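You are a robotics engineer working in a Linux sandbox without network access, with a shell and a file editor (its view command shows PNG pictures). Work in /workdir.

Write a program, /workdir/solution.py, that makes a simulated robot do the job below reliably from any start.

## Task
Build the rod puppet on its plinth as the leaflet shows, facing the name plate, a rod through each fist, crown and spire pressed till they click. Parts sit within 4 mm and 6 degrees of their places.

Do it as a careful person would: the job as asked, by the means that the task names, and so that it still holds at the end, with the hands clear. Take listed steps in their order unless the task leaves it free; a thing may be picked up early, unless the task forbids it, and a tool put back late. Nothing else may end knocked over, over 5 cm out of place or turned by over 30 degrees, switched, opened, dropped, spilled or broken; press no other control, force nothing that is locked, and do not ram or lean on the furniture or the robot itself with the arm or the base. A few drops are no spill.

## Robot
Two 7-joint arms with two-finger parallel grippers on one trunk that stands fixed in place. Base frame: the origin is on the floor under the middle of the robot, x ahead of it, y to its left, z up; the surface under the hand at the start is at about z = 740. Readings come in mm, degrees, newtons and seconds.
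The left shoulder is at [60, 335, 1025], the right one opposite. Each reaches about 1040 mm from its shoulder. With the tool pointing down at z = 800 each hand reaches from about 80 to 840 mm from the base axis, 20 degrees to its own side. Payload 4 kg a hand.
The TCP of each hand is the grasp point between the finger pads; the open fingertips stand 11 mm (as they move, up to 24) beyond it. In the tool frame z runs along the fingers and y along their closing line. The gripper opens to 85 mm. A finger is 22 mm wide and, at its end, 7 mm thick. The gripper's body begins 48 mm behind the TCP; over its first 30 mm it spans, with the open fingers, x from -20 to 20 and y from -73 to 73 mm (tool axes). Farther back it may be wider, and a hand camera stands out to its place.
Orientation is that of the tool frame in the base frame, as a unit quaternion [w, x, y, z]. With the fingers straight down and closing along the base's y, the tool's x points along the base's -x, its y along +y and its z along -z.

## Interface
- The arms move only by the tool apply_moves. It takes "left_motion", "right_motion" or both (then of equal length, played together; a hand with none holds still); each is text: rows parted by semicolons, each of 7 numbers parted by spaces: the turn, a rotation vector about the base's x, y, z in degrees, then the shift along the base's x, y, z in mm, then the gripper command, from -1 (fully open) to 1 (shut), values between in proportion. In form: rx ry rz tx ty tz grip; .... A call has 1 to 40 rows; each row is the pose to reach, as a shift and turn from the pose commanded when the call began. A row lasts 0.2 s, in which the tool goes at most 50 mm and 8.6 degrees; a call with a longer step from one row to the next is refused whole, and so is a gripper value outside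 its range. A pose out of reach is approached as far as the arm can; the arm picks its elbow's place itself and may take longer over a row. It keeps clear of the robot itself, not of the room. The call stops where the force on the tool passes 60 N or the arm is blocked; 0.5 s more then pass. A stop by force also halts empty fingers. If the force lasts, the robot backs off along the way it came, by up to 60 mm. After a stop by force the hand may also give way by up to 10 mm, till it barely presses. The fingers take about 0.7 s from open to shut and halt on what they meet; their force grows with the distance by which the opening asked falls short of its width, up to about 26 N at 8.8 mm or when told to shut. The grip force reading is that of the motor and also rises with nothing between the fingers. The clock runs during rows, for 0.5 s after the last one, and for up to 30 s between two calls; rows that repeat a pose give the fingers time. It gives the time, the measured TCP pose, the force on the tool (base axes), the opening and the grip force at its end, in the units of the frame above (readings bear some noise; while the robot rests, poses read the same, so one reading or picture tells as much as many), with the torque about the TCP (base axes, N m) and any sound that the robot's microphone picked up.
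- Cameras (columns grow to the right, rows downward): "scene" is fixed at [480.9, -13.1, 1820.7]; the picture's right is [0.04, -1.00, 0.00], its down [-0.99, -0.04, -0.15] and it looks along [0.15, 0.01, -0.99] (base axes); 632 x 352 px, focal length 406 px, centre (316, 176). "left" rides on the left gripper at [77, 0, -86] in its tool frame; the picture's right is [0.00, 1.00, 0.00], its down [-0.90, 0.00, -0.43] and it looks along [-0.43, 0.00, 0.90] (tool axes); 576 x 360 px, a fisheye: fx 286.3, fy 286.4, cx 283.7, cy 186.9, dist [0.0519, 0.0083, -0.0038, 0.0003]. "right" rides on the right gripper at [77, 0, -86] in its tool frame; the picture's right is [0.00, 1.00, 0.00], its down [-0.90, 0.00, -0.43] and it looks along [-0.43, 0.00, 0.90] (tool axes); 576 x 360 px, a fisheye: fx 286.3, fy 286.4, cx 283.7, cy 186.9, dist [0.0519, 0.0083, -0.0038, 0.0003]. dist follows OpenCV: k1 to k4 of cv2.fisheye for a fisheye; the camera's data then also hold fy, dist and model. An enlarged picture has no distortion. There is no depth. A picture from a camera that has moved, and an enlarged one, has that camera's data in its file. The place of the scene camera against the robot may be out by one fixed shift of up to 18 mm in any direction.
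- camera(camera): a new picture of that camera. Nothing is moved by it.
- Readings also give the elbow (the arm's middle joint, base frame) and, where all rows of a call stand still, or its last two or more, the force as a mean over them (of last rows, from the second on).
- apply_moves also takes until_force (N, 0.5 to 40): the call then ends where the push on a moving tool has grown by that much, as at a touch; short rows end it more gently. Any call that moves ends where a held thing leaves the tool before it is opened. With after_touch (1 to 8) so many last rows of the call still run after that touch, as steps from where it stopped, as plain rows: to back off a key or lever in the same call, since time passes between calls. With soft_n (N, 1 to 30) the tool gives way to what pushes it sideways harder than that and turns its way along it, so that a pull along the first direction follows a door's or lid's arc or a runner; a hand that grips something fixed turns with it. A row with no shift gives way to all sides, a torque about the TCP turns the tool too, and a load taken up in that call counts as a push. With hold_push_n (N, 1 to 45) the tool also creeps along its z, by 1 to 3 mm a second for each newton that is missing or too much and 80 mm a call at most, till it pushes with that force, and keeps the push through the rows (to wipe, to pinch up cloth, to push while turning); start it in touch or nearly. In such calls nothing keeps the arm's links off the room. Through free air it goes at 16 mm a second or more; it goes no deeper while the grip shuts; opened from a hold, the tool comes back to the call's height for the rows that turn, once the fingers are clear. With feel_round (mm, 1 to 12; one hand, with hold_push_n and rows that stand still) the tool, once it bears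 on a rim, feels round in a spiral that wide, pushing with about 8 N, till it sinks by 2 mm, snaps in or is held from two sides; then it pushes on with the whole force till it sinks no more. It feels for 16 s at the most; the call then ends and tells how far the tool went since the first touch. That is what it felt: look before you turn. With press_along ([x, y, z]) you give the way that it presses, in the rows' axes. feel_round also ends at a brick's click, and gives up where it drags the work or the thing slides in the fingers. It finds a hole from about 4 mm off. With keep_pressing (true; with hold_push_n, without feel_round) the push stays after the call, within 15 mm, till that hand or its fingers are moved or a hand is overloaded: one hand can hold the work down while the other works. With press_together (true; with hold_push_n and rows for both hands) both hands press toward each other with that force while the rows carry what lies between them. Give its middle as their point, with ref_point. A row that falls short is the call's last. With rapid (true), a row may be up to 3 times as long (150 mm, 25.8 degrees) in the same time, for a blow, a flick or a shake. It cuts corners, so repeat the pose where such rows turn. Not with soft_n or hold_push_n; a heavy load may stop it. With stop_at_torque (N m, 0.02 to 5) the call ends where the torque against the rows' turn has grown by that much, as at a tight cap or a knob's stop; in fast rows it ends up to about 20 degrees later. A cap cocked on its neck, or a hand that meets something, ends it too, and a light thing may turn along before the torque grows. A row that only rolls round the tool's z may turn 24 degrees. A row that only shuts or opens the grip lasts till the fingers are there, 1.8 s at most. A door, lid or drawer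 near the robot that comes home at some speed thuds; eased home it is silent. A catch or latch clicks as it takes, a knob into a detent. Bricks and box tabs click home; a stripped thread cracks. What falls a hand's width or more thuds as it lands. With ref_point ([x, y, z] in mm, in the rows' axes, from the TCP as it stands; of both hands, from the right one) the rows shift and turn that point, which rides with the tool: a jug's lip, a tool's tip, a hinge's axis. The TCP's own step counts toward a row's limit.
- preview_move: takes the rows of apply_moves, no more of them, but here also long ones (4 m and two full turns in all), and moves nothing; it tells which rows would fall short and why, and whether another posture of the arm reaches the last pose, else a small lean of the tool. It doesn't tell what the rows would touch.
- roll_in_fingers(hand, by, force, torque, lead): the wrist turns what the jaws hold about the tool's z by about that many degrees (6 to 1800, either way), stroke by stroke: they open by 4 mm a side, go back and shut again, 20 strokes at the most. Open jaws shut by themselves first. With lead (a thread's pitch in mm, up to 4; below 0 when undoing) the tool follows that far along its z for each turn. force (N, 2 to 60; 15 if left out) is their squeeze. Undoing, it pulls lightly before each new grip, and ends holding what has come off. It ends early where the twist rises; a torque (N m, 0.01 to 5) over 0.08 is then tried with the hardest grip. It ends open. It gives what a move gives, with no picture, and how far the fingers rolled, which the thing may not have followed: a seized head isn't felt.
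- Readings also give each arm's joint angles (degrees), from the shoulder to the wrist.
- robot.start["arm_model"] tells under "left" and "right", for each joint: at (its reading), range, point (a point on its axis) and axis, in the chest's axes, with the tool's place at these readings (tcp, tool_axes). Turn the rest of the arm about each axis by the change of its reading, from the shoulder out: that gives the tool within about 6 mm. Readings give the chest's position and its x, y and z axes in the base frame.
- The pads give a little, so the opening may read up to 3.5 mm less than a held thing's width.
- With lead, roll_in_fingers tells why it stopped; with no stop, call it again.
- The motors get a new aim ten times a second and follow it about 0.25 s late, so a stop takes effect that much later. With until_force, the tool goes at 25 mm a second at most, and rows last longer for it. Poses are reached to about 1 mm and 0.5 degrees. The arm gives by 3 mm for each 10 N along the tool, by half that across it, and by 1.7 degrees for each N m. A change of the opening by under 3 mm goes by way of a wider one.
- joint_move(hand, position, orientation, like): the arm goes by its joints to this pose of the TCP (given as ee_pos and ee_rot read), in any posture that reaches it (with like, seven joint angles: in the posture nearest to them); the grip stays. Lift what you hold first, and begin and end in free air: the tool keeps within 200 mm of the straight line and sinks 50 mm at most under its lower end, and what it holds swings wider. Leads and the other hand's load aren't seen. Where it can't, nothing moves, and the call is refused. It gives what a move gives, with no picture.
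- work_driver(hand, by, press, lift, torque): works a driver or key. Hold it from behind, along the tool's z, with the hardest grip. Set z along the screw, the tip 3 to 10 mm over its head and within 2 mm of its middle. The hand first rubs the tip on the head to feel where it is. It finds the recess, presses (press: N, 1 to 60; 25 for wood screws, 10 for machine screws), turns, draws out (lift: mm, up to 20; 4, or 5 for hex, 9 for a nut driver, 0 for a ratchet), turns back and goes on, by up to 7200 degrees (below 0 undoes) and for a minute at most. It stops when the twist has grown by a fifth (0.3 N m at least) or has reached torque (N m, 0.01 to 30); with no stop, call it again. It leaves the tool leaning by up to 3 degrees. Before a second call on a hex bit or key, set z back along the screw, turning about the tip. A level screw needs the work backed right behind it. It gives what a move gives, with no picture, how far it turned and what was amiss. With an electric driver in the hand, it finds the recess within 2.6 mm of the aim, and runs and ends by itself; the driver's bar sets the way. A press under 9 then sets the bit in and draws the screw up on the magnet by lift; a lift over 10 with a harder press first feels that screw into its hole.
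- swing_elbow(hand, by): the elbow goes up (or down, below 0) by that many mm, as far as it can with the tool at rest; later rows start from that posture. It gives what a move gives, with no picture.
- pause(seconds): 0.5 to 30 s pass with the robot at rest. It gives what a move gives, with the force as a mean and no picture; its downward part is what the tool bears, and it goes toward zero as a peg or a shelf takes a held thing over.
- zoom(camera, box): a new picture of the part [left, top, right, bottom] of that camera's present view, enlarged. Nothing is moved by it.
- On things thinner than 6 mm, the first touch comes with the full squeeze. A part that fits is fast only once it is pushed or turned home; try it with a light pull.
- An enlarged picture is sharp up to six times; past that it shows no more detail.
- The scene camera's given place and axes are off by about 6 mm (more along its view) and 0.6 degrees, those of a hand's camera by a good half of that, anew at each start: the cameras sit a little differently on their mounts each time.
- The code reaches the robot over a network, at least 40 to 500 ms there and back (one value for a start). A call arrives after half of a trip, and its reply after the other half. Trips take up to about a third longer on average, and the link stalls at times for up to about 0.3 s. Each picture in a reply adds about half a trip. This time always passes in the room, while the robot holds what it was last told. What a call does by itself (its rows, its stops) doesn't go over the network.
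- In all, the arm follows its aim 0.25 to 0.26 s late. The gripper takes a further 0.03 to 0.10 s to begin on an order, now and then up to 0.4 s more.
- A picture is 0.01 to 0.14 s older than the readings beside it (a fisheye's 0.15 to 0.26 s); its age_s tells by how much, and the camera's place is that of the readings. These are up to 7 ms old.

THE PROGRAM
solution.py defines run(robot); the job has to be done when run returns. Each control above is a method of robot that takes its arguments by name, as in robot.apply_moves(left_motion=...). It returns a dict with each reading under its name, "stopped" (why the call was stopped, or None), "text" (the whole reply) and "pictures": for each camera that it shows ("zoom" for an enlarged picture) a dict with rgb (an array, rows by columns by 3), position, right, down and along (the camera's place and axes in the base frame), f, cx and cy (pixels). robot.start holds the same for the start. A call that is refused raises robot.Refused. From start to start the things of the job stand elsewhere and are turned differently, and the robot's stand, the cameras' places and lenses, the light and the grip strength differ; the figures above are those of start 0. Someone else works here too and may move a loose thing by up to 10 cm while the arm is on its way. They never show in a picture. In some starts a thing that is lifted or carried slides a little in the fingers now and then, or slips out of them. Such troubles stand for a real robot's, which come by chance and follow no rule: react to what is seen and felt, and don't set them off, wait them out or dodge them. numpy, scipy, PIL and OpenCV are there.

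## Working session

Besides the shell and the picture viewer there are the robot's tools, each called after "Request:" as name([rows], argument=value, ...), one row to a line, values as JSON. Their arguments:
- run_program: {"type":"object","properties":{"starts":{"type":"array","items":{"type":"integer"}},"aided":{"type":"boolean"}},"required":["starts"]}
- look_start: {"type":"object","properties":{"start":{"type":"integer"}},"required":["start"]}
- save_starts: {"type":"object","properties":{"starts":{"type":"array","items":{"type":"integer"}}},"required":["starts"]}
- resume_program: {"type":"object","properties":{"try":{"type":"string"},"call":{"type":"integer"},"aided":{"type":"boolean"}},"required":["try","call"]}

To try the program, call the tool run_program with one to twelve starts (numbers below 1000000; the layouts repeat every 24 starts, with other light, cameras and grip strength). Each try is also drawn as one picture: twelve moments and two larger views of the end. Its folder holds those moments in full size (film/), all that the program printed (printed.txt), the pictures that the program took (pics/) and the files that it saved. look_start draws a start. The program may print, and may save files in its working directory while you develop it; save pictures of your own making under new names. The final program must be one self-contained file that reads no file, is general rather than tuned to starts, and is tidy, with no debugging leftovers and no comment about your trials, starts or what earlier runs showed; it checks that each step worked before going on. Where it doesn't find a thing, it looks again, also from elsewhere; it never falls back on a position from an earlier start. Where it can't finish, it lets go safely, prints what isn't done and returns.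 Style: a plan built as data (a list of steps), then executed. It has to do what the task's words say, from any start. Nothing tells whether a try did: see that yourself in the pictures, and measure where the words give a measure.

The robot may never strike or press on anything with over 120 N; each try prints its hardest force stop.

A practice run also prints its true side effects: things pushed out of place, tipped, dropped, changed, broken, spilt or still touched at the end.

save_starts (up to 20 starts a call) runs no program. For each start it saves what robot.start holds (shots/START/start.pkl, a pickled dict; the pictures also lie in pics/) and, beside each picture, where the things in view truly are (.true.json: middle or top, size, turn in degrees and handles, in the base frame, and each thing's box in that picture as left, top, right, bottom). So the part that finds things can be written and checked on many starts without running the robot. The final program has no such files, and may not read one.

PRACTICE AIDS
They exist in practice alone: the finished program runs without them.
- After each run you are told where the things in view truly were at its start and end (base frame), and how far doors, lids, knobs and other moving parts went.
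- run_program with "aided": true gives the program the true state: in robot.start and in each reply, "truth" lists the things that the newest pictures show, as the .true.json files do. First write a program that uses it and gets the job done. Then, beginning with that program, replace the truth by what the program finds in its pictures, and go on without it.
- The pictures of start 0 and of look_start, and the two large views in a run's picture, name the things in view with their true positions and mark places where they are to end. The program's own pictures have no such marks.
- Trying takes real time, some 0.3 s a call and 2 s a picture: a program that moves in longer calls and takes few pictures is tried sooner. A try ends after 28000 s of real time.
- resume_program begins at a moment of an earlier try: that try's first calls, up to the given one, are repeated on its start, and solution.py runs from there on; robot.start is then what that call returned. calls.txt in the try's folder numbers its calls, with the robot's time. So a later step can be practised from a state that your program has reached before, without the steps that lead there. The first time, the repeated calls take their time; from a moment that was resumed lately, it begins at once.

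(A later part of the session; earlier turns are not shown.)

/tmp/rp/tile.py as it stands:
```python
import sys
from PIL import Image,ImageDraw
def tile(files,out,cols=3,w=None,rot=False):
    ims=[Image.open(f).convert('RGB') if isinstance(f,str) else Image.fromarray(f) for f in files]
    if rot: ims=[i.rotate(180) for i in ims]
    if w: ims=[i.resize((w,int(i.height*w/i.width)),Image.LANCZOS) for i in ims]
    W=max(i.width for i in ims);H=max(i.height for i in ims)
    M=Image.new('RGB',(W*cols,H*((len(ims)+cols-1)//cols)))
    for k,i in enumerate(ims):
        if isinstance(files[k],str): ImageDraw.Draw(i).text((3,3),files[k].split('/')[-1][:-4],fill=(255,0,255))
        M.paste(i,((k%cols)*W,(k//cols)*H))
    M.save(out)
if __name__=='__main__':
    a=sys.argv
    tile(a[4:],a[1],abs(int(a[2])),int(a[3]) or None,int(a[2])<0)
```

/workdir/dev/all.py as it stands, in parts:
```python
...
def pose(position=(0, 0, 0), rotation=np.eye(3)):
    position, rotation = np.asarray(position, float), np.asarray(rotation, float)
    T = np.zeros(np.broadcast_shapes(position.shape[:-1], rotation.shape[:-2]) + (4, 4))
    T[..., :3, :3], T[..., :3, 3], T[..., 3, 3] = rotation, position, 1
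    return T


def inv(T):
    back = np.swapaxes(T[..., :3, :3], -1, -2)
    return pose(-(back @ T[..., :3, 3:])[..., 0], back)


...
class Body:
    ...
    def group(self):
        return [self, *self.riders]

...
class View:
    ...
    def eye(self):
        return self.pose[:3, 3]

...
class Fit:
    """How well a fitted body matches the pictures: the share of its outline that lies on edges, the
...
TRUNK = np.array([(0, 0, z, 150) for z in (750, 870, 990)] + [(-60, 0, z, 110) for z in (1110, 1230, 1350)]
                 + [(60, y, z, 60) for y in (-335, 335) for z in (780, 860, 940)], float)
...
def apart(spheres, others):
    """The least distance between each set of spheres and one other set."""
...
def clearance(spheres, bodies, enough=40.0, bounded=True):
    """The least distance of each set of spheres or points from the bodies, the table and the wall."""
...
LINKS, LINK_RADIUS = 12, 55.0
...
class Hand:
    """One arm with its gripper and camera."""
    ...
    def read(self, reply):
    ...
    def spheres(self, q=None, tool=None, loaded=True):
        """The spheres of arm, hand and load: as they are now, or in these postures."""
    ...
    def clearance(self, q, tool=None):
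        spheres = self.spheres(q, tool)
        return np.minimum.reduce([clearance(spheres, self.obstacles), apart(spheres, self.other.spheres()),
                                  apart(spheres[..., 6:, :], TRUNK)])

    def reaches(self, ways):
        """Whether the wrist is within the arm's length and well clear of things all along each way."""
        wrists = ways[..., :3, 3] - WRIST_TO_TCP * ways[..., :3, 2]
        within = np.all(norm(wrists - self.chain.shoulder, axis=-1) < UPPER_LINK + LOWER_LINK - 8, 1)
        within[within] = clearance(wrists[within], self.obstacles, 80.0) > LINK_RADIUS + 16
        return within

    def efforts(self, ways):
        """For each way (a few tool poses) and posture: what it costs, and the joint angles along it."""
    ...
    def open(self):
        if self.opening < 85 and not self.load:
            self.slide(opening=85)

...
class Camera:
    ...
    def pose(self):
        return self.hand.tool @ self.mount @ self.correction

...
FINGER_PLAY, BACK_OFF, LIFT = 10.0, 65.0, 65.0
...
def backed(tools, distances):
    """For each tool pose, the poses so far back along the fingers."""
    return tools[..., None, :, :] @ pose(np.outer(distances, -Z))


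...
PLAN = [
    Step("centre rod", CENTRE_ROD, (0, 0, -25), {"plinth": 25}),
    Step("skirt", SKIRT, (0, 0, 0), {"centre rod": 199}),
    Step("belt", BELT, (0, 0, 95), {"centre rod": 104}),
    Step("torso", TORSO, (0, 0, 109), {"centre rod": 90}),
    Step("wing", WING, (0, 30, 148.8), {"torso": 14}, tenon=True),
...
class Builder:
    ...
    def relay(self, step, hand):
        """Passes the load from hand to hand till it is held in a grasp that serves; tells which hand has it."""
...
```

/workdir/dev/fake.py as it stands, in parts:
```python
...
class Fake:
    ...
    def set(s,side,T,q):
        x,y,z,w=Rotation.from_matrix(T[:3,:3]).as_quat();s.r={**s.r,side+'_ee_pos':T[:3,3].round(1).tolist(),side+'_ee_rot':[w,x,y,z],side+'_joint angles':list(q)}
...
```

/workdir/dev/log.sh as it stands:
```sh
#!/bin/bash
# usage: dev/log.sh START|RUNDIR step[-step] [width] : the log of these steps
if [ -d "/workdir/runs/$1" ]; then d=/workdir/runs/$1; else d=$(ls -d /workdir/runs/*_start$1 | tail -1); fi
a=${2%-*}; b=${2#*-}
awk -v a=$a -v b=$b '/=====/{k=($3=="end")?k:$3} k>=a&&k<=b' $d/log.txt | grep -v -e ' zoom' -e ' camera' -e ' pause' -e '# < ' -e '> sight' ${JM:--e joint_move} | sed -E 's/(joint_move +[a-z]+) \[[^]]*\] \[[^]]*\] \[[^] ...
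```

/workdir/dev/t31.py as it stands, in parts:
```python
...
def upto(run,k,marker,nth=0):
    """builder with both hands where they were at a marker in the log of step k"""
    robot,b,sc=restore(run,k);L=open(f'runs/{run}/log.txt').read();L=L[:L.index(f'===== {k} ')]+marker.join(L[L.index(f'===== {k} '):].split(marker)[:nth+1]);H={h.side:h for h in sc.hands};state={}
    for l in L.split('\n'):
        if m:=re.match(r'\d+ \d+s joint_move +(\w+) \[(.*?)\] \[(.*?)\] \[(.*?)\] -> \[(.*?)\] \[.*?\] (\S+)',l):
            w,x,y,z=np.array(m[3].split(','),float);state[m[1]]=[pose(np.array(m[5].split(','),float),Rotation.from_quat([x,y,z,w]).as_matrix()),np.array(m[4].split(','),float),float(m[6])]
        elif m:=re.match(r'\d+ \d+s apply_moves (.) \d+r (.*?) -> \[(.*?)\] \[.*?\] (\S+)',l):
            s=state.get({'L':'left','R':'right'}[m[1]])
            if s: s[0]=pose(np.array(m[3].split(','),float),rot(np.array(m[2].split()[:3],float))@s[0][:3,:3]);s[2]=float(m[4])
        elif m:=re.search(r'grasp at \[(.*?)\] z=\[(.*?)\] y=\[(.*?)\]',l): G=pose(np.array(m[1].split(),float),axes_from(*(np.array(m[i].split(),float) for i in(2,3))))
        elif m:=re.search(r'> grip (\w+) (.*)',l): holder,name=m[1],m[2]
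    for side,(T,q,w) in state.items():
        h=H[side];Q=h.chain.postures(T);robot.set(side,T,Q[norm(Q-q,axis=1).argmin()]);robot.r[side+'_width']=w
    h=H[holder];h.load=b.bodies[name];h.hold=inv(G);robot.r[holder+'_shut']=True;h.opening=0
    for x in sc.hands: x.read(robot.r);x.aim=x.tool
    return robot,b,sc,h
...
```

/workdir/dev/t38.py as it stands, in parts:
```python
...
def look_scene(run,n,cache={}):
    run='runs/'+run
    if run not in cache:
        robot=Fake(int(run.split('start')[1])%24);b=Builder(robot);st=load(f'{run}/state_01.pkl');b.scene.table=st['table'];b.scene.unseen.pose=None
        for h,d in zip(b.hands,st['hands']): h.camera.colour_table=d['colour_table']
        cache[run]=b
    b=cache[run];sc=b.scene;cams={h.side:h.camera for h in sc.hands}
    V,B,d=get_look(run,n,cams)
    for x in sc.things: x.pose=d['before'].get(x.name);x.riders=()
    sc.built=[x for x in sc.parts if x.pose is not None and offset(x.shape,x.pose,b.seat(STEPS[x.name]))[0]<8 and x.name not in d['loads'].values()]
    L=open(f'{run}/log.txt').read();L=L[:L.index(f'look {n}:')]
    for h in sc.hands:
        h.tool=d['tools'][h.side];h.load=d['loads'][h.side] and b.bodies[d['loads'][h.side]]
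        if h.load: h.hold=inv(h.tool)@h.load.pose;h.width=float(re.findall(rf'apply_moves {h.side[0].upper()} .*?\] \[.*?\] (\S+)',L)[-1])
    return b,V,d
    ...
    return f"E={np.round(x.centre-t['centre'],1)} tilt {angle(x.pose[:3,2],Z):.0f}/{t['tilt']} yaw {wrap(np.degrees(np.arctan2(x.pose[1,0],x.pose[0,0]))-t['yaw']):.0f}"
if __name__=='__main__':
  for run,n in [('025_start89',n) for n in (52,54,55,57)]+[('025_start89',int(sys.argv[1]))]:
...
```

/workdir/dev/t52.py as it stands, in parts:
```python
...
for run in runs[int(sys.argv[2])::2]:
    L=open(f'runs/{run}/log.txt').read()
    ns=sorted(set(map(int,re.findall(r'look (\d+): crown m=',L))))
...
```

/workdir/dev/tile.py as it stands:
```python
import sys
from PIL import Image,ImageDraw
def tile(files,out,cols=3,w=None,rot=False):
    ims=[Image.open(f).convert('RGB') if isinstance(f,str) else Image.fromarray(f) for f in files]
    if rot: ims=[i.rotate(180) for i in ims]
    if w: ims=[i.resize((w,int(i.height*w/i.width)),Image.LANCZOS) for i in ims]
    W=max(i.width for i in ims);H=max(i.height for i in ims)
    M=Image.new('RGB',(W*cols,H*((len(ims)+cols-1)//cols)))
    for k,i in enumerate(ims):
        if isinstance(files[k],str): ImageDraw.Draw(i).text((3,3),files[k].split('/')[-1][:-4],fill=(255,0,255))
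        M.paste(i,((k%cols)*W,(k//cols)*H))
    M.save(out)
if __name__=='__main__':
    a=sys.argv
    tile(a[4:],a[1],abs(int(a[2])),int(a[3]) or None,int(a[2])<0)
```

```bash
cd /workdir && sed -n 95,110p dev/tail.py; grep -n -E "^ *(572|573|577) " runs/031_start223/log.txt | cut -c1-420; cat dev/real.py | head -30; cat src/30_kin.py
```

```text
    def spy_grip(self, hand, part, grasp, width, *a, **k):
        robot.note(f'grasp at {grasp[:3, 3].round(0)} z={grasp[:3, 2]} y={grasp[:3, 1]} w={width:.1f}; world z={(part.pose @ grasp)[:3, 2]}')
        return grip(self, hand, part, grasp, width, *a, **k)
    Builder.grip = spy_grip
    carry_out = Builder.carry_out
    def spy_carry_out(self, step):
        sc = self.scene
        state = dict(n=robot.n, start={k: robot.start[k] for k in robot.start if k != 'truth'}, poses={b.name: b.pose for b in sc.things + [sc.unseen]}, built=[b.name for b in sc.built], table=sc.table, surveys=sc.surveys, tray_homes={t.name: T for t, T in self.tray_homes.items()}, clicked=set(self.clicked),
                     hands=[dict(aim=h.aim, opening=h.opening, correction=h.camera.correction, colour_table=h.camera.colour_table, extra=getattr(h, 'dev_state', None)) for h in sc.hands])
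        pickle.dump(state, open(f'state_{PLAN.index(step):02}.pkl', 'wb'))
        robot.note(f'===== {PLAN.index(step)} {step.name}  call {robot.n} sim {robot.t:.0f} real {time.time() - robot.t0:.0f} cpu {time.process_time():.0f} mem {resource.getrusage(0).ru_maxrss // 1024}')
        if PLAN.index(step) >= DEV.get('stop', 99): raise Trouble('dev stop')
        if DEV.get('survey_only'):
            sc.survey([(step.shape, step.seat)]); raise SystemError('surveyed')
        return carry_out(self, step)
    Builder.carry_out = spy_carry_out
775:572 1097s apply_moves R 12r 0.0 0.0 0.0 0.0 0.0 65.0 1.0 -> [714.1, -450.8, 882.0] [0.7, 1.7, -0.7] 14.8 
777:573 1102s joint_move  left [486.0, 179.0, 1046.0] [0.18, 0.38, 0.88, 0.23] [-15.0, 24.0, -76.0, 105.0, 59.0, 77.0, 149.0] -> [485.9, 179.2, 1046.6] [-0.2, 0.1, 0.0] 84.4 4 
781:577 1111s joint_move  right [540.0, 0.0, 1060.0] [-0.03, -0.03, 0.79, 0.61] [-14.0, 43.0, -29.0, 91.0, -64.0, 66.0, -145.0] -> [539.8, -0.5, 1060.0] [0.4, -0.6, -0.8] 14.8 1 
# real surveyed scenes for every layout
from fake import *
REAL={0:'023_start48',4:'023_start52',6:'023_start54',7:'023_start55',10:'023_start58',12:'023_start60',13:'023_start61',14:'024_start62',15:'024_start63',16:'024_start64',18:'024_start66',19:'024_start67',21:'024_start69',22:'024_start70',
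      1:'021_start25/visits2.pkl',3:'021_start27',5:'021_start29/visits2.pkl',20:'021_start44',17:'025_start89/visits2.pkl',9:'021_start33',2:'017_start2',8:'017_start8',11:'017_start11',23:'017_start23'}
def set_real(sc,n):
    set_truth(sc,n);f=REAL[n];A=load(f'runs/{f}' if 'pkl' in f else f'runs/{f}/visits.pkl')['after']
    for b in sc.things:
        if b.shape in (UPPER_ARM,LEAFLET,LIMB_TRAY,BODY_TRAY,FOREARM) and A[b.name] is not None: b.pose=on_table(A[b.name]) if b in sc.trays else A[b.name]
    if n==5: b=next(b for b in sc.parts if b.shape is UPPER_ARM and b.pose[2,3]>850);b.pose=sc.trays[0].pose@pose([38,-35,72])
    d=f'runs/{f.split("/")[0]}'
    for g in (f'{d}/scene1.pkl',f'{d}/state_01.pkl'):
        if os.path.exists(g): sc.table=load(g)['table'];break
def built_upto(b,k):
    for step in PLAN[:k]: p=b.bodies[step.name];p.pose=b.seat(step);b.scene.built.append(p)

# -------------------------------------------------------------------------------------- kinematics

UPPER_LINK, LOWER_LINK, WRIST_TO_TCP = 420.8, 314.4, 309.6
SWIVELS = np.arange(-60, 101, 10.0)


def _spin(axis, degrees):
    """Rotations about the y (1) or z (2) axis."""
    c, s = np.cos(np.radians(degrees)), np.sin(np.radians(degrees))
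    i, j = (axis + 1) % 3, (axis + 2) % 3
    R = np.zeros(np.shape(degrees) + (3, 3))
    R[..., axis, axis], R[..., i, i], R[..., j, j], R[..., j, i], R[..., i, j] = 1, c, c, s, -s
    return R


def _zyz(R):
    return np.degrees(np.stack([np.arctan2(R[..., 1, 2], R[..., 0, 2]),
                                np.arccos(np.clip(R[..., 2, 2], -1, 1)),
                                np.arctan2(R[..., 2, 1], -R[..., 2, 0])], -1))


def wrap(degrees):
    return (degrees + 180) % 360 - 180


class Chain:
    """An arm as ball shoulder, hinged elbow and ball wrist: near enough to plan postures with."""

    def __init__(self, model, chest):
        points, axes = np.array(model["point"]), np.array(model["axis"])
        self.shoulder = np.array([*points[0, :2], 0.0]) + chest
        self.outward = np.sign(points[0, 1])
        self.limits = np.array(model["range"])
        along = {0: Z, 2: points[3] - points[1], 4: points[5] - points[3], 6: points[6] - points[5]}
        self.signs = np.array([np.sign(axes[i] @ along[i]) if i in along else 1 for i in range(7)])
        self.flange = np.eye(3)
        bare = self.forward(np.array(model["at"]))[0][:3, :3]
        self.flange = rot(Z * round(rotvec(bare.T @ np.array(model["tool_axes"]).T)[2] / 90) * 90)

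    def forward(self, q):
        """Tool pose, elbow and wrist at these joint angles."""
        a = q * self.signs
        R = _spin(2, a[..., 0]) @ _spin(1, a[..., 1]) @ _spin(2, a[..., 2])
        elbow = self.shoulder + UPPER_LINK * R[..., 2]
        R = R @ _spin(1, a[..., 3])
        wrist = elbow + LOWER_LINK * R[..., 2]
        R = R @ _spin(2, a[..., 4]) @ _spin(1, a[..., 5]) @ _spin(2, a[..., 6]) @ self.flange
        return pose(wrist + WRIST_TO_TCP * R[..., 2], R), elbow, wrist

    def postures(self, T):
        """Joint angles [..., posture, 7] for every elbow swivel and either bend of the wrist."""
        T = T[..., None, :, :]
        span = T[..., :3, 3] - WRIST_TO_TCP * T[..., :3, 2] - self.shoulder
        d = np.clip(norm(span, axis=-1, keepdims=True), 150, UPPER_LINK + LOWER_LINK - 0.01)
        along = unit(span)
        up = unit(Z - along * along[..., 2:])
        side = np.cross(up, along) * self.outward
        foot = (UPPER_LINK ** 2 - LOWER_LINK ** 2 + d ** 2) / (2 * d)
        swivel = np.radians(SWIVELS)[:, None]
        elbow = foot * along + np.sqrt(UPPER_LINK ** 2 - foot ** 2) * (np.cos(swivel) * up + np.sin(swivel) * side)
        fore = d * along - elbow
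        hinge = np.cross(elbow, fore)
        wrist = _zyz(np.swapaxes(axes_from(fore, hinge), -1, -2) @ T[..., :3, :3] @ self.flange.T)
        q = np.concatenate([_zyz(axes_from(elbow, hinge)), angle(elbow, fore)[..., None], wrist], -1)
        flipped = q * [1, 1, 1, 1, 1, -1, 1] + [0, 0, 0, 0, 180, 0, 180]
        return wrap(np.concatenate([q, flipped], -2) * self.signs)

    def steady(self, q):
        """Whether the arm can halt in a posture: clear of its limits and of singular ones."""
        return (np.all((q > self.limits[:, 0] + 5) & (q < self.limits[:, 1] - 5))
                and q[1] > 8 and q[3] > 20 and abs(q[5]) > 12)

    def strain(self, q):
        """0 for an easy posture, growing towards joint limits and singular postures; inf past them."""
        room = np.minimum(q - self.limits[:, 0], self.limits[:, 1] - q)
        cost = np.sum(np.clip(1 - room / [25, 20, 25, 30, 30, 20, 30], 0, None) ** 2, -1) * 3
        cost += 4 * np.clip(1 - abs(q[..., 5]) / 40, 0, None) ** 2 + 3 * np.clip(1 - q[..., 1] / 25, 0, None) ** 2
        cost += 2 * (q[..., 4] / 150) ** 4 + 8 * np.clip(1 - q[..., 3] / 45, 0, None) ** 2
        return np.where(room.min(-1) < 5, np.inf, cost)
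```

```bash
cd /workdir && cat > dev/ho.py <<'E'
# replays a handover offline from the look before the grip.  usage: ho.py RUN LOOK STEP CALL(grip)
from t38 import *
import lib
def setup(run,n,k):
    b,V,d=look_scene(run,n);sc=b.scene;robot=sc.hands[0].robot;step=PLAN[k];part=b.bodies[step.name];part.pose=d['after'][step.name]
    sc.locate=lambda spreads,views:{x:Fit(1,100,np.eye(6),np.eye(6)*.1,x.centre) for x in spreads};sc.missed=lambda *a:[];sc.pictures=lambda *a:[];sc.seek_load=lambda *a:None
    L=open(f'runs/{run}/log.txt').read();at=L.index(f'look {n}:');side=re.search(r'> grip (\w+)',L[at:]).group(1)
    for h in sc.hands:
        q=np.array(eval(re.findall(rf'joint_move +{h.side} \[.*?\] \[.*?\] (\[.*?\]) ->',L[:at])[-1]));robot.set(h.side,h.tool,q);h.read(robot.r);h.aim=h.tool
    h=next(h for h in sc.hands if h.side==side);h.load=part;h.hold=inv(backed(h.tool,[-BACK_OFF])[0])@d['before'][step.name]
    robot.r[side+'_width']=float(re.search(r'2r 0.0 0.0 0.0 0.0 0.0 0.0 1.0 -> \[.*?\] \[.*?\] (\S+)',L[at:].replace('-0.0','0.0')).group(1));robot.r[side+'_shut']=True;h.opening=0;h.read(robot.r)
    grip=b.grip
    def g(hand,part,grasp,width): robot.grip=width;print('grip',hand.side,grasp[:3,3].round(),grasp[:3,2].round(1),(part.pose@grasp)[:3,2:].T.round(1).tolist());return grip(hand,part,grasp,width)
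    b.grip=g
    return b,step,h
if __name__=='__main__':
    b,step,h=setup(sys.argv[1],int(sys.argv[2]),int(sys.argv[3]))
    go=Hand.go
    def spy(s,ways,costs=0.,margin=3,avoid=None):
        try: return go(s,ways,costs,margin,avoid)
        except NoWay:
            print(np.round(costs,1),s.reaches(ways))
            eff,q=s.efforts(ways)
            for i in np.flatnonzero(np.isfinite(costs)):
                for k in np.flatnonzero(np.isfinite(eff[i]))[::3]:
                    sp=s.spheres(q[i,k],ways[i]);o=s.other.spheres();print(i,k,eff[i,k].round(1),'other',apart(sp[:,LINKS:],o).round(),apart(sp[:,:LINKS],o).round(),'things',clearance(sp,s.obstacles).round(),'trunk',apart(sp[:,6:],TRUNK).round())
            raise
    Hand.go=spy;t=time.time()
    b.relay(step,h);print(time.time()-t)
E
python3 dev/ho.py 031_start223 38 7 2>&1 | tail -40
```

```text
[ 7.   8.3  8.6 10.2  inf  inf] [ True  True  True  True  True  True]
0 6 0.2 other [63.] [148.] things [40.] trunk [-5.]
0 23 0.4 other [63.] [148.] things [40.] trunk [-5.]
1 5 1.0 other [59.] [236.] things [40.] trunk [-51.]
1 8 1.7 other [59.] [236.] things [40.] trunk [-51.]
1 24 0.7 other [59.] [236.] things [40.] trunk [-51.]
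2 5 1.0 other [70.] [237.] things [40.] trunk [-64.]
2 8 1.9 other [70.] [237.] things [40.] trunk [-64.]
2 24 0.8 other [70.] [237.] things [40.] trunk [-64.]
3 6 0.2 other [72.] [136.] things [40.] trunk [-7.]
3 23 0.4 other [72.] [136.] things [40.] trunk [-7.]
Traceback (most recent call last):
  File "/workdir/dev/ho.py", line 29, in <module>
    b.relay(step,h);print(time.time()-t)
    ~~~~~~~^^^^^^^^
  File "/workdir/dev/all.py", line 2411, in relay
    hand = self.hand_over(hand, tools[rows], widths[rows], costs[rows])
  File "/workdir/dev/all.py", line 2437, in hand_over
    best = taker.go(takes[meeting, :, :1], totals[meeting], 3)
  File "/workdir/dev/ho.py", line 20, in spy
    try: return go(s,ways,costs,margin,avoid)
                ~~^^^^^^^^^^^^^^^^^^^^^^^^^^^
  File "/workdir/dev/all.py", line 1305, in go
    raise NoWay(f"the {self.side} hand finds no clear way")
lib.NoWay: the left hand finds no clear way
```

```bash
cd /workdir && cat src/50_room.py
```

```text
# ------------------------------------------------------------------------------- room and clearance

WALL_POINT, WALL_NORMAL = np.array([400, -600, 0.0]), heading(81)
TRUNK = np.array([(0, 0, z, 150) for z in (750, 870, 990)] + [(-60, 0, z, 110) for z in (1110, 1230, 1350)]
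                 + [(60, y, z, 60) for y in (-335, 335) for z in (780, 860, 940)], float)


class Trouble(Exception):
    """Something didn't go as planned."""


class NoWay(Trouble):
    """A hand can't get to where it should."""


class Lost(Trouble):
    """A thing isn't where it was thought to be."""


class Stuck(Trouble):
    """A part is held in a way that is of no use."""


def finger_end(opening):
    """How far the fingertips stand beyond the TCP."""
    return min(24, math.sqrt(57.15 ** 2 - (opening / 2 - 5) ** 2) - 32)


@lru_cache(maxsize=None)
def gripper(opening):
    """Spheres (x, y, z, radius) that fill a hand in its tool frame."""
    w, e = opening / 2, finger_end(opening)
    knuckle = np.array([55 + opening / 12, -64 - opening / 3.7])
    finger = [(x, w + 3.2, e - z, 3.2) for x in (-8, -2.7, 2.7, 8) for z in (3.2, 9, 15, 21, 27, 34)]
    finger += [(x, w + y, e - 1, 1) for x in (-10, 10) for y in (1, 6)]
    finger += [(x, w + 8, e - z, 4.8) for x in (-3, 3) for z in (9, 16, 23, 30, 36)]
    finger += [(x, w + 16, e - 44, 8) for x in (-6, 6)]
    for t in (0, 0.3, 0.6):
        finger += [(x, w + 6 + t * (6.7 - w), e - 43 - t * (33 + e), 6.5) for x in (-13, 0, 13)]
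    for t in (0, 0.33, 0.66, 1):
        finger += [(x, *(1 - t) * np.array([w + 26, e - 48]) + t * knuckle, 9) for x in (-7, 7)]
    finger += [(x, 11, -60, 11) for x in (-6, 6)] + [(0, 22, -82, 20), (0, 42, -82, 14), (58, 27, -151, 25)]
    body = [(0, 0, -115, 41), (0, 0, -145, 44), (0, 0, -180, 47), (0, 0, -220, 47), (0, 0, -260, 48), (0, 0, -305, 56),
            (-40, 0, -92, 18), (-40, 0, -113, 18), (82, 0, -100, 20), (62, 0, -113, 13), (44, 0, -122, 13),
            (58, 0, -151, 25)]
    return np.vstack([finger, np.array(finger) * [1, -1, 1, 1], body])


def moved(T, spheres):
    centres = place(T, spheres[:, :3])
    return np.concatenate([centres, np.broadcast_to(spheres[:, 3:], centres.shape[:-1] + (1,))], -1)


def swept(spheres, margin):
    """The spheres all along a way through some sets of them, grown by a margin."""
    legs = [np.linspace(a, b, math.ceil(abs(b - a).max() / 45) + 1)[1:] for a, b in zip(spheres, spheres[1:])]
    return np.vstack([spheres[:1], *legs]).reshape(-1, 4) + [0, 0, 0, margin]


def apart(spheres, others):
    """The least distance between each set of spheres and one other set."""
    sets = spheres.reshape(-1, *spheres.shape[-2:])
    least = np.empty(len(sets))
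    for i, own in enumerate(sets):
        squares = np.sum(own[:, :3] ** 2, 1)[:, None] + np.sum(others[:, :3] ** 2, 1) - 2 * own[:, :3] @ others[:, :3].T
        least[i] = (np.sqrt(np.maximum(squares, 0)) - own[:, 3:] - others[:, 3]).min()
    return least.reshape(spheres.shape[:-2])


def bounds_clearance(points):
    return np.minimum(points[..., 2] - TABLE_Z, (points - WALL_POINT) @ WALL_NORMAL)


def clearance(spheres, bodies, enough=40.0, bounded=True):
    """The least distance of each set of spheres or points from the bodies, the table and the wall."""
    points, radii = spheres[..., :3].reshape(-1, 3), spheres[..., 3:].sum(-1).ravel()
    free = np.minimum(bounds_clearance(points) - radii, enough) if bounded else np.full(len(points), enough)
    squares = np.sum(points ** 2, 1)
    for body in bodies:
        centre = body.centre
        near = squares - 2 * points @ centre + centre @ centre < (body.shape.radius + radii + enough) ** 2
        if near.any():
            free[near] = np.minimum(free[near], body.distance(points[near]) - radii[near])
    return free.reshape(spheres.shape[:-1]).min(-1)
```

```bash
cd /workdir && dev/log.sh 031_start217 14 150 | head -50; dev/log.sh 031_start217 6 150 | grep -E "^(>|!!|look|grasp)" | head -40; dev/log.sh 031_start226 4 150 | grep -E "^(>|!!|look|grasp)" | head -24
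```

```text
===== 14 spire call 1007 sim 1968 real 2024 cpu 283 mem 510
> pickings spire
1008 1975s mv L 2r 0 0 0 0 0 0 -1 -> [650.8,15.7,1078.4] [-1.3,-0.7,0.1] 85.1 
> watch right
look 88: spire m=0.94 L=262 d=[0 -0.1 0.3] r=[0.2 0.2 0.4] E=[0.3 -0.1 0.3] tilt 0/0
grasp at [7 10 23] z=[-0.51 -0.7 -0.5 ] y=[-0.81 0.59 -0 ] w=18.0; world z=[0.75 -0.43 -0.5 ]
> grip left spire
1020 1998s mv L 6r 0.2 0.2 0.4 18.8 -11.3 -12.2 0.3 -> [550.2,-136.8,783.6] [-0.5,0.7,0.4] 28 
1021 2000s mv L 8r 0 0 0 24.1 -13.7 -16 0.3 5 -> [574.4,-150.9,767.4] [-0.3,0.3,-0.5] 28 
1022 2002s mv L 5r 0 0 0 6 -3.1 -4 0.3 5 -> [580.3,-153.8,763.4] [-0.5,-0.2,0.2] 28 
1023 2004s mv L 2r 0 0 0 0 0 0 1 -> [580.2,-153.8,763.3] [0.4,-0.3,0.3] 18.3 
1024 2007s mv L 12r 0 0 0 0 0 65 1 -> [580.7,-153.2,828.6] [0.5,0.1,-0.5] 18.3 
> recover
> set_down left
1032 2043s mv L 10r 0 0 0 0 0 -33 1 4 -> [540.2,16.5,775.3] [0.7,-0.3,0.1] 18.3 
1033 2047s mv L 21r 0 0 0 0 0 -20 1 4 -> [540.4,16.8,763.1] [0.3,-0.2,1] 18.3 TOUCH 16
1034 2049s mv L 3r 0 0 0 0 0 0 0.3 -> [540.4,16.8,763.1] [0,0.8,-0.1] 28.6 
1035 2051s mv L 7r 0 0 0 0.6 21.8 12.2 0.3 8 -> [540.7,39.2,774.9] [-1.1,0.5,-0.1] 28.6 
1036 2052s mv L 4r 0 0 0 0.9 34.9 19.6 0.3 -> [542.3,73.7,795.4] [-0.6,0,0.4] 28.6 
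1037 2054s mv L 2r 0 0 0 0 0 0 -1 -> [542.2,73.4,795.1] [0,0,-0.3] 85.4 
look 89: torso m=0.80 L=4534 d=[0.8 -0 -0.3] r=[0.1 0.1 0.1] E=[0.5 0.9 0.2] yaw+0 tilt 0/0
look 90: wing m=0.81 L=864 d=[0.4 0.1 0 ] r=[-0.1 -0 -0.3] E=[-0 -0.3 0.7] yaw0 tilt 0/0
look 91: left upper arm m=0.80 L=1656 d=[0.2 -0.1 0 ] r=[-0.1 -0.4 -0.1] E=[-1.5 0.4 0.7] yaw-1 tilt 3/4
look 92: right upper arm m=0.84 L=1754 d=[0.2 0.1 0 ] r=[0.1 -0.8 0.1] E=[-0.4 -0.1 -0 ] yaw+0 tilt 3/4
look 93: left forearm m=0.89 L=793 d=[-0.1 -0.1 0.1] r=[-0.1 0.1 0.2] E=[0.1 -0 1 ] yaw+0 tilt 7/6
look 94: right forearm m=0.91 L=903 d=[-0.1 -0.1 0.3] r=[-0.1 0.6 -0.1] E=[-0.1 0.7 -0.3] yaw0 tilt 6/6
look 95: head m=0.85 L=974 d=[0.5 0.4 0.2] r=[-0.3 0.6 -1.2] E=[-0.2 -0 1.2] yaw-1 tilt 1/0
surveyed; missing: []
> pickings spire
> watch right
look 96: spire m=0.90 L=262 d=[0.1 -0 0.1] r=[0.3 -0.1 -0.7] E=[-0 -0.4 0.1] tilt 0/0
grasp at [7 11 23] z=[-0.45 -0.74 -0.5 ] y=[-0.85 0.52 -0 ] w=18.0; world z=[0.04 -0.87 -0.5 ]
> grip left spire
1082 2134s mv L 6r 0.3 -0.1 -0.7 2 -21.9 -12.1 0.3 -> [537.6,50.8,783] [-0.4,-0.6,-0.1] 28.2 
1083 2136s mv L 8r 0 0 0 1.4 -27.7 -15.9 0.3 5 -> [538.8,23.2,767.3] [-0.5,-0.5,0] 28.2 
1084 2138s mv L 5r 0 0 0 0.5 -7 -3.8 0.3 5 -> [539.5,16.3,763.1] [-1.2,0.7,-0.5] 28.2 
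1085 2140s mv L 2r 0 0 0 0 0 0 1 -> [539.5,16.4,763.5] [-0.1,-0.1,-1.1] 17.8 
1086 2143s mv L 12r 0 0 0 0 0 65 1 -> [539.5,16,828.5] [0.2,0.5,0] 17.8 
> fit_part spire left
> watch right
> enter spire left crown
look 97: spire m=0.89 L=324 d=[0.3 0.7 1.2] r=[-0.2 0.1 0.4] E=[0.5 0.5 1.3] tilt 0/0
look 97: crown m=0.86 L=885 d=[1.3 1.4 0.8] r=[-0 0.1 -0.1] E=[0.5 0.7 1.3] tilt 0/0
doubt 0.15
1096 2161s mv L 10r 0.2 0.3 0 1.2 0.4 -25.9 1 4 -> [681.1,-8.1,1080.7] [-0.2,0,-0.1] 17.8 
look 98: spire m=0.88 L=313 d=[-0.2 0.1 0.1] r=[-0 0.1 -0.2] E=[-0 0.8 1.3] tilt 0/0
look 98: crown m=0.84 L=785 d=[1.2 1 0.2] r=[-0.1 0.2 0.4] E=[0.5 0.9 1.4] tilt 0/0
doubt 0.21
1102 2167s mv L 5r 0.2 -0.2 0 0.4 0.1 -7.3 1 4 -> [681.3,-7.9,1073.1] [-0.6,0.8,0.4] 17.8 
1103 2169s mv L 5r -0.2 0 0 0.2 -0.1 -3 1 4 -> [682,-8.6,1070.3] [0.8,0,0.7] 17.8 
> pickings left upper arm
> watch left
look 33: left upper arm m=0.92 L=611 d=[-0.2 -0.1 -0.3] r=[-6.1 1.2 0.4] E=[-0 0.4 0.7] yaw+0 tilt 90/90
grasp at [1 -19 -1] z=[-0.26 0.97 -0 ] y=[-0 0 1] w=26.6; world z=[0.19 0.18 -0.97]
> grip right left upper arm
!! grip Trouble the fingers have no room at the left upper arm
> recover
> pickings left upper arm
> watch left
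look 34: left upper arm m=0.92 L=597 d=[-0.2 0 0.4] r=[-1.1 -0 -0 ] E=[-0.2 0.4 0.7] yaw+0 tilt 90/90
grasp at [3 -19 -1] z=[-0.21 0.98 -0.01] y=[-0.12 -0.01 0.99] w=26.6; world z=[0.14 0.14 -0.98]
> grip right left upper arm
> hand_over right
!! hand_over NoWay the left hand finds no clear way
> recover
> hand_over right
look 35: left upper arm m=0.74 L=301 d=[0.1 -0.7 -0.7] r=[0.4 0.2 0.7] E=[0.2 -0.4 -0.4] yaw+1 tilt 134/134
grasp at [44 0 -43] z=[-0 0 1] y=[0 1 0] w=17.0; world z=[0.45 -0.56 -0.7 ]
> grip left left upper arm
> hand_over left
look 36: left upper arm m=0.80 L=298 d=[0.8 1.1 0.5] r=[0.8 -0.7 -0.2] E=[0.5 0.1 0.8] yaw+0 tilt 155/155
grasp at [31 0 14] z=[-0.87 0 -0.5 ] y=[0 -1 0] w=14.8; world z=[0.46 0.75 0.47]
> grip right left upper arm
> fit_part left upper arm right
> watch left
> enter left upper arm right torso
look 37: left upper arm m=0.88 L=869 d=[0.5 -1.5 0.7] r=[1.3 0.1 -0.2] E=[0 -0.4 -0 ] yaw+1 tilt 1/1
look 37: torso m=0.87 L=862 d=[0 -0.9 1.1] r=[0.1 -0.1 0.3] E=[-0.4 -0.7 0.2] yaw+0 tilt 0/0
look 37: wing m=0.78 L=1234 d=[0.3 -0.7 1 ] r=[0.4 0 1.3] E=[0 -0.6 0.1] yaw+0 tilt 0/0
look 38: left upper arm m=0.86 L=885 d=[-0 -0.2 -0 ] r=[0.2 0.2 0.2] E=[0.1 -0.5 0 ] yaw+1 tilt 1/1
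look 38: torso m=0.88 L=812 d=[0.1 0 -0.3] r=[0.3 -0.2 0.5] E=[-0.4 -0.4 -0.4] yaw+1 tilt 0/0
look 38: wing m=0.77 L=839 d=[0.2 -0.2 -0.1] r=[0.2 -0.2 1 ] E=[-0.2 -0.5 -0.3] yaw+0 tilt 0/0
look 39: left upper arm m=0.83 L=823 d=[-0.1 0.1 -0 ] r=[0 0.1 0.2] E=[0.5 -0.5 0.2] yaw+0 tilt 0/0
look 39: torso m=0.84 L=713 d=[-0.1 -0.3 0.2] r=[0.2 -0.3 -0.7] E=[0.6 -0.6 -0.3] yaw+0 tilt 0/0
look 39: wing m=0.78 L=686 d=[0 -0.6 0.4] r=[0 -0.2 0.4] E=[-0.2 -0.7 -0.1] yaw+0 tilt 0/0
> settle left upper arm right
> check left upper arm
look 40: left upper arm m=0.87 L=993 d=[-1 0.3 -1.3] r=[2.7 1.9 -1.5] E=[0.4 0.1 -0.1] yaw+1 tilt 3/3
look 40: torso m=0.86 L=711 d=[-0.4 0.7 0.2] r=[0.6 -0.2 2 ] E=[-0.5 0 -0.3] yaw+0 tilt 1/0
look 40: wing m=0.81 L=555 d=[-0.3 0.9 0.5] r=[0.6 -0.3 2.7] E=[-0.3 -0.7 -0.1] yaw0 tilt 1/0
> pickings wing
!! pickings NoWay no hand can pick up the wing
> make_room wing
> slide_tray body tray
> watch right
look 21: body tray m=0.91 L=1575 d=[0.8 0.4 0.1] r=[0.1 -0.1 -0.1] 
grasp at [88 36 59] z=[-0.25 0.43 -0.87] y=[0.87 0.5 -0 ] w=26.0; world z=[0.48 0.14 -0.86]
> grip left body tray
> pickings wing
!! pickings NoWay no hand can pick up the wing
> recover
> pickings wing
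!! pickings NoWay no hand can pick up the wing
> make_room wing
> slide_tray body tray
> watch right
look 22: body tray m=0.91 L=1648 d=[0.1 0.2 0.2] r=[0.2 -0.1 0 ] 
grasp at [85 36 59] z=[0 0.5 -0.87] y=[-1 -0 -0] w=26.0; world z=[0.5 0.08 -0.87]
> grip left body tray
> pickings wing
> watch right
look 23: wing m=0.82 L=691 d=[-0.1 0.1 0.6] r=[0.4 -0.1 0.4] E=[0.5 -0.1 1.1] yaw0 tilt 0/0
grasp at [-11 0 51] z=[0.87 0 -0.5 ] y=[-0 -1 0] w=8.0; world z=[0.3 -0.81 -0.5 ]
> grip left wing
```

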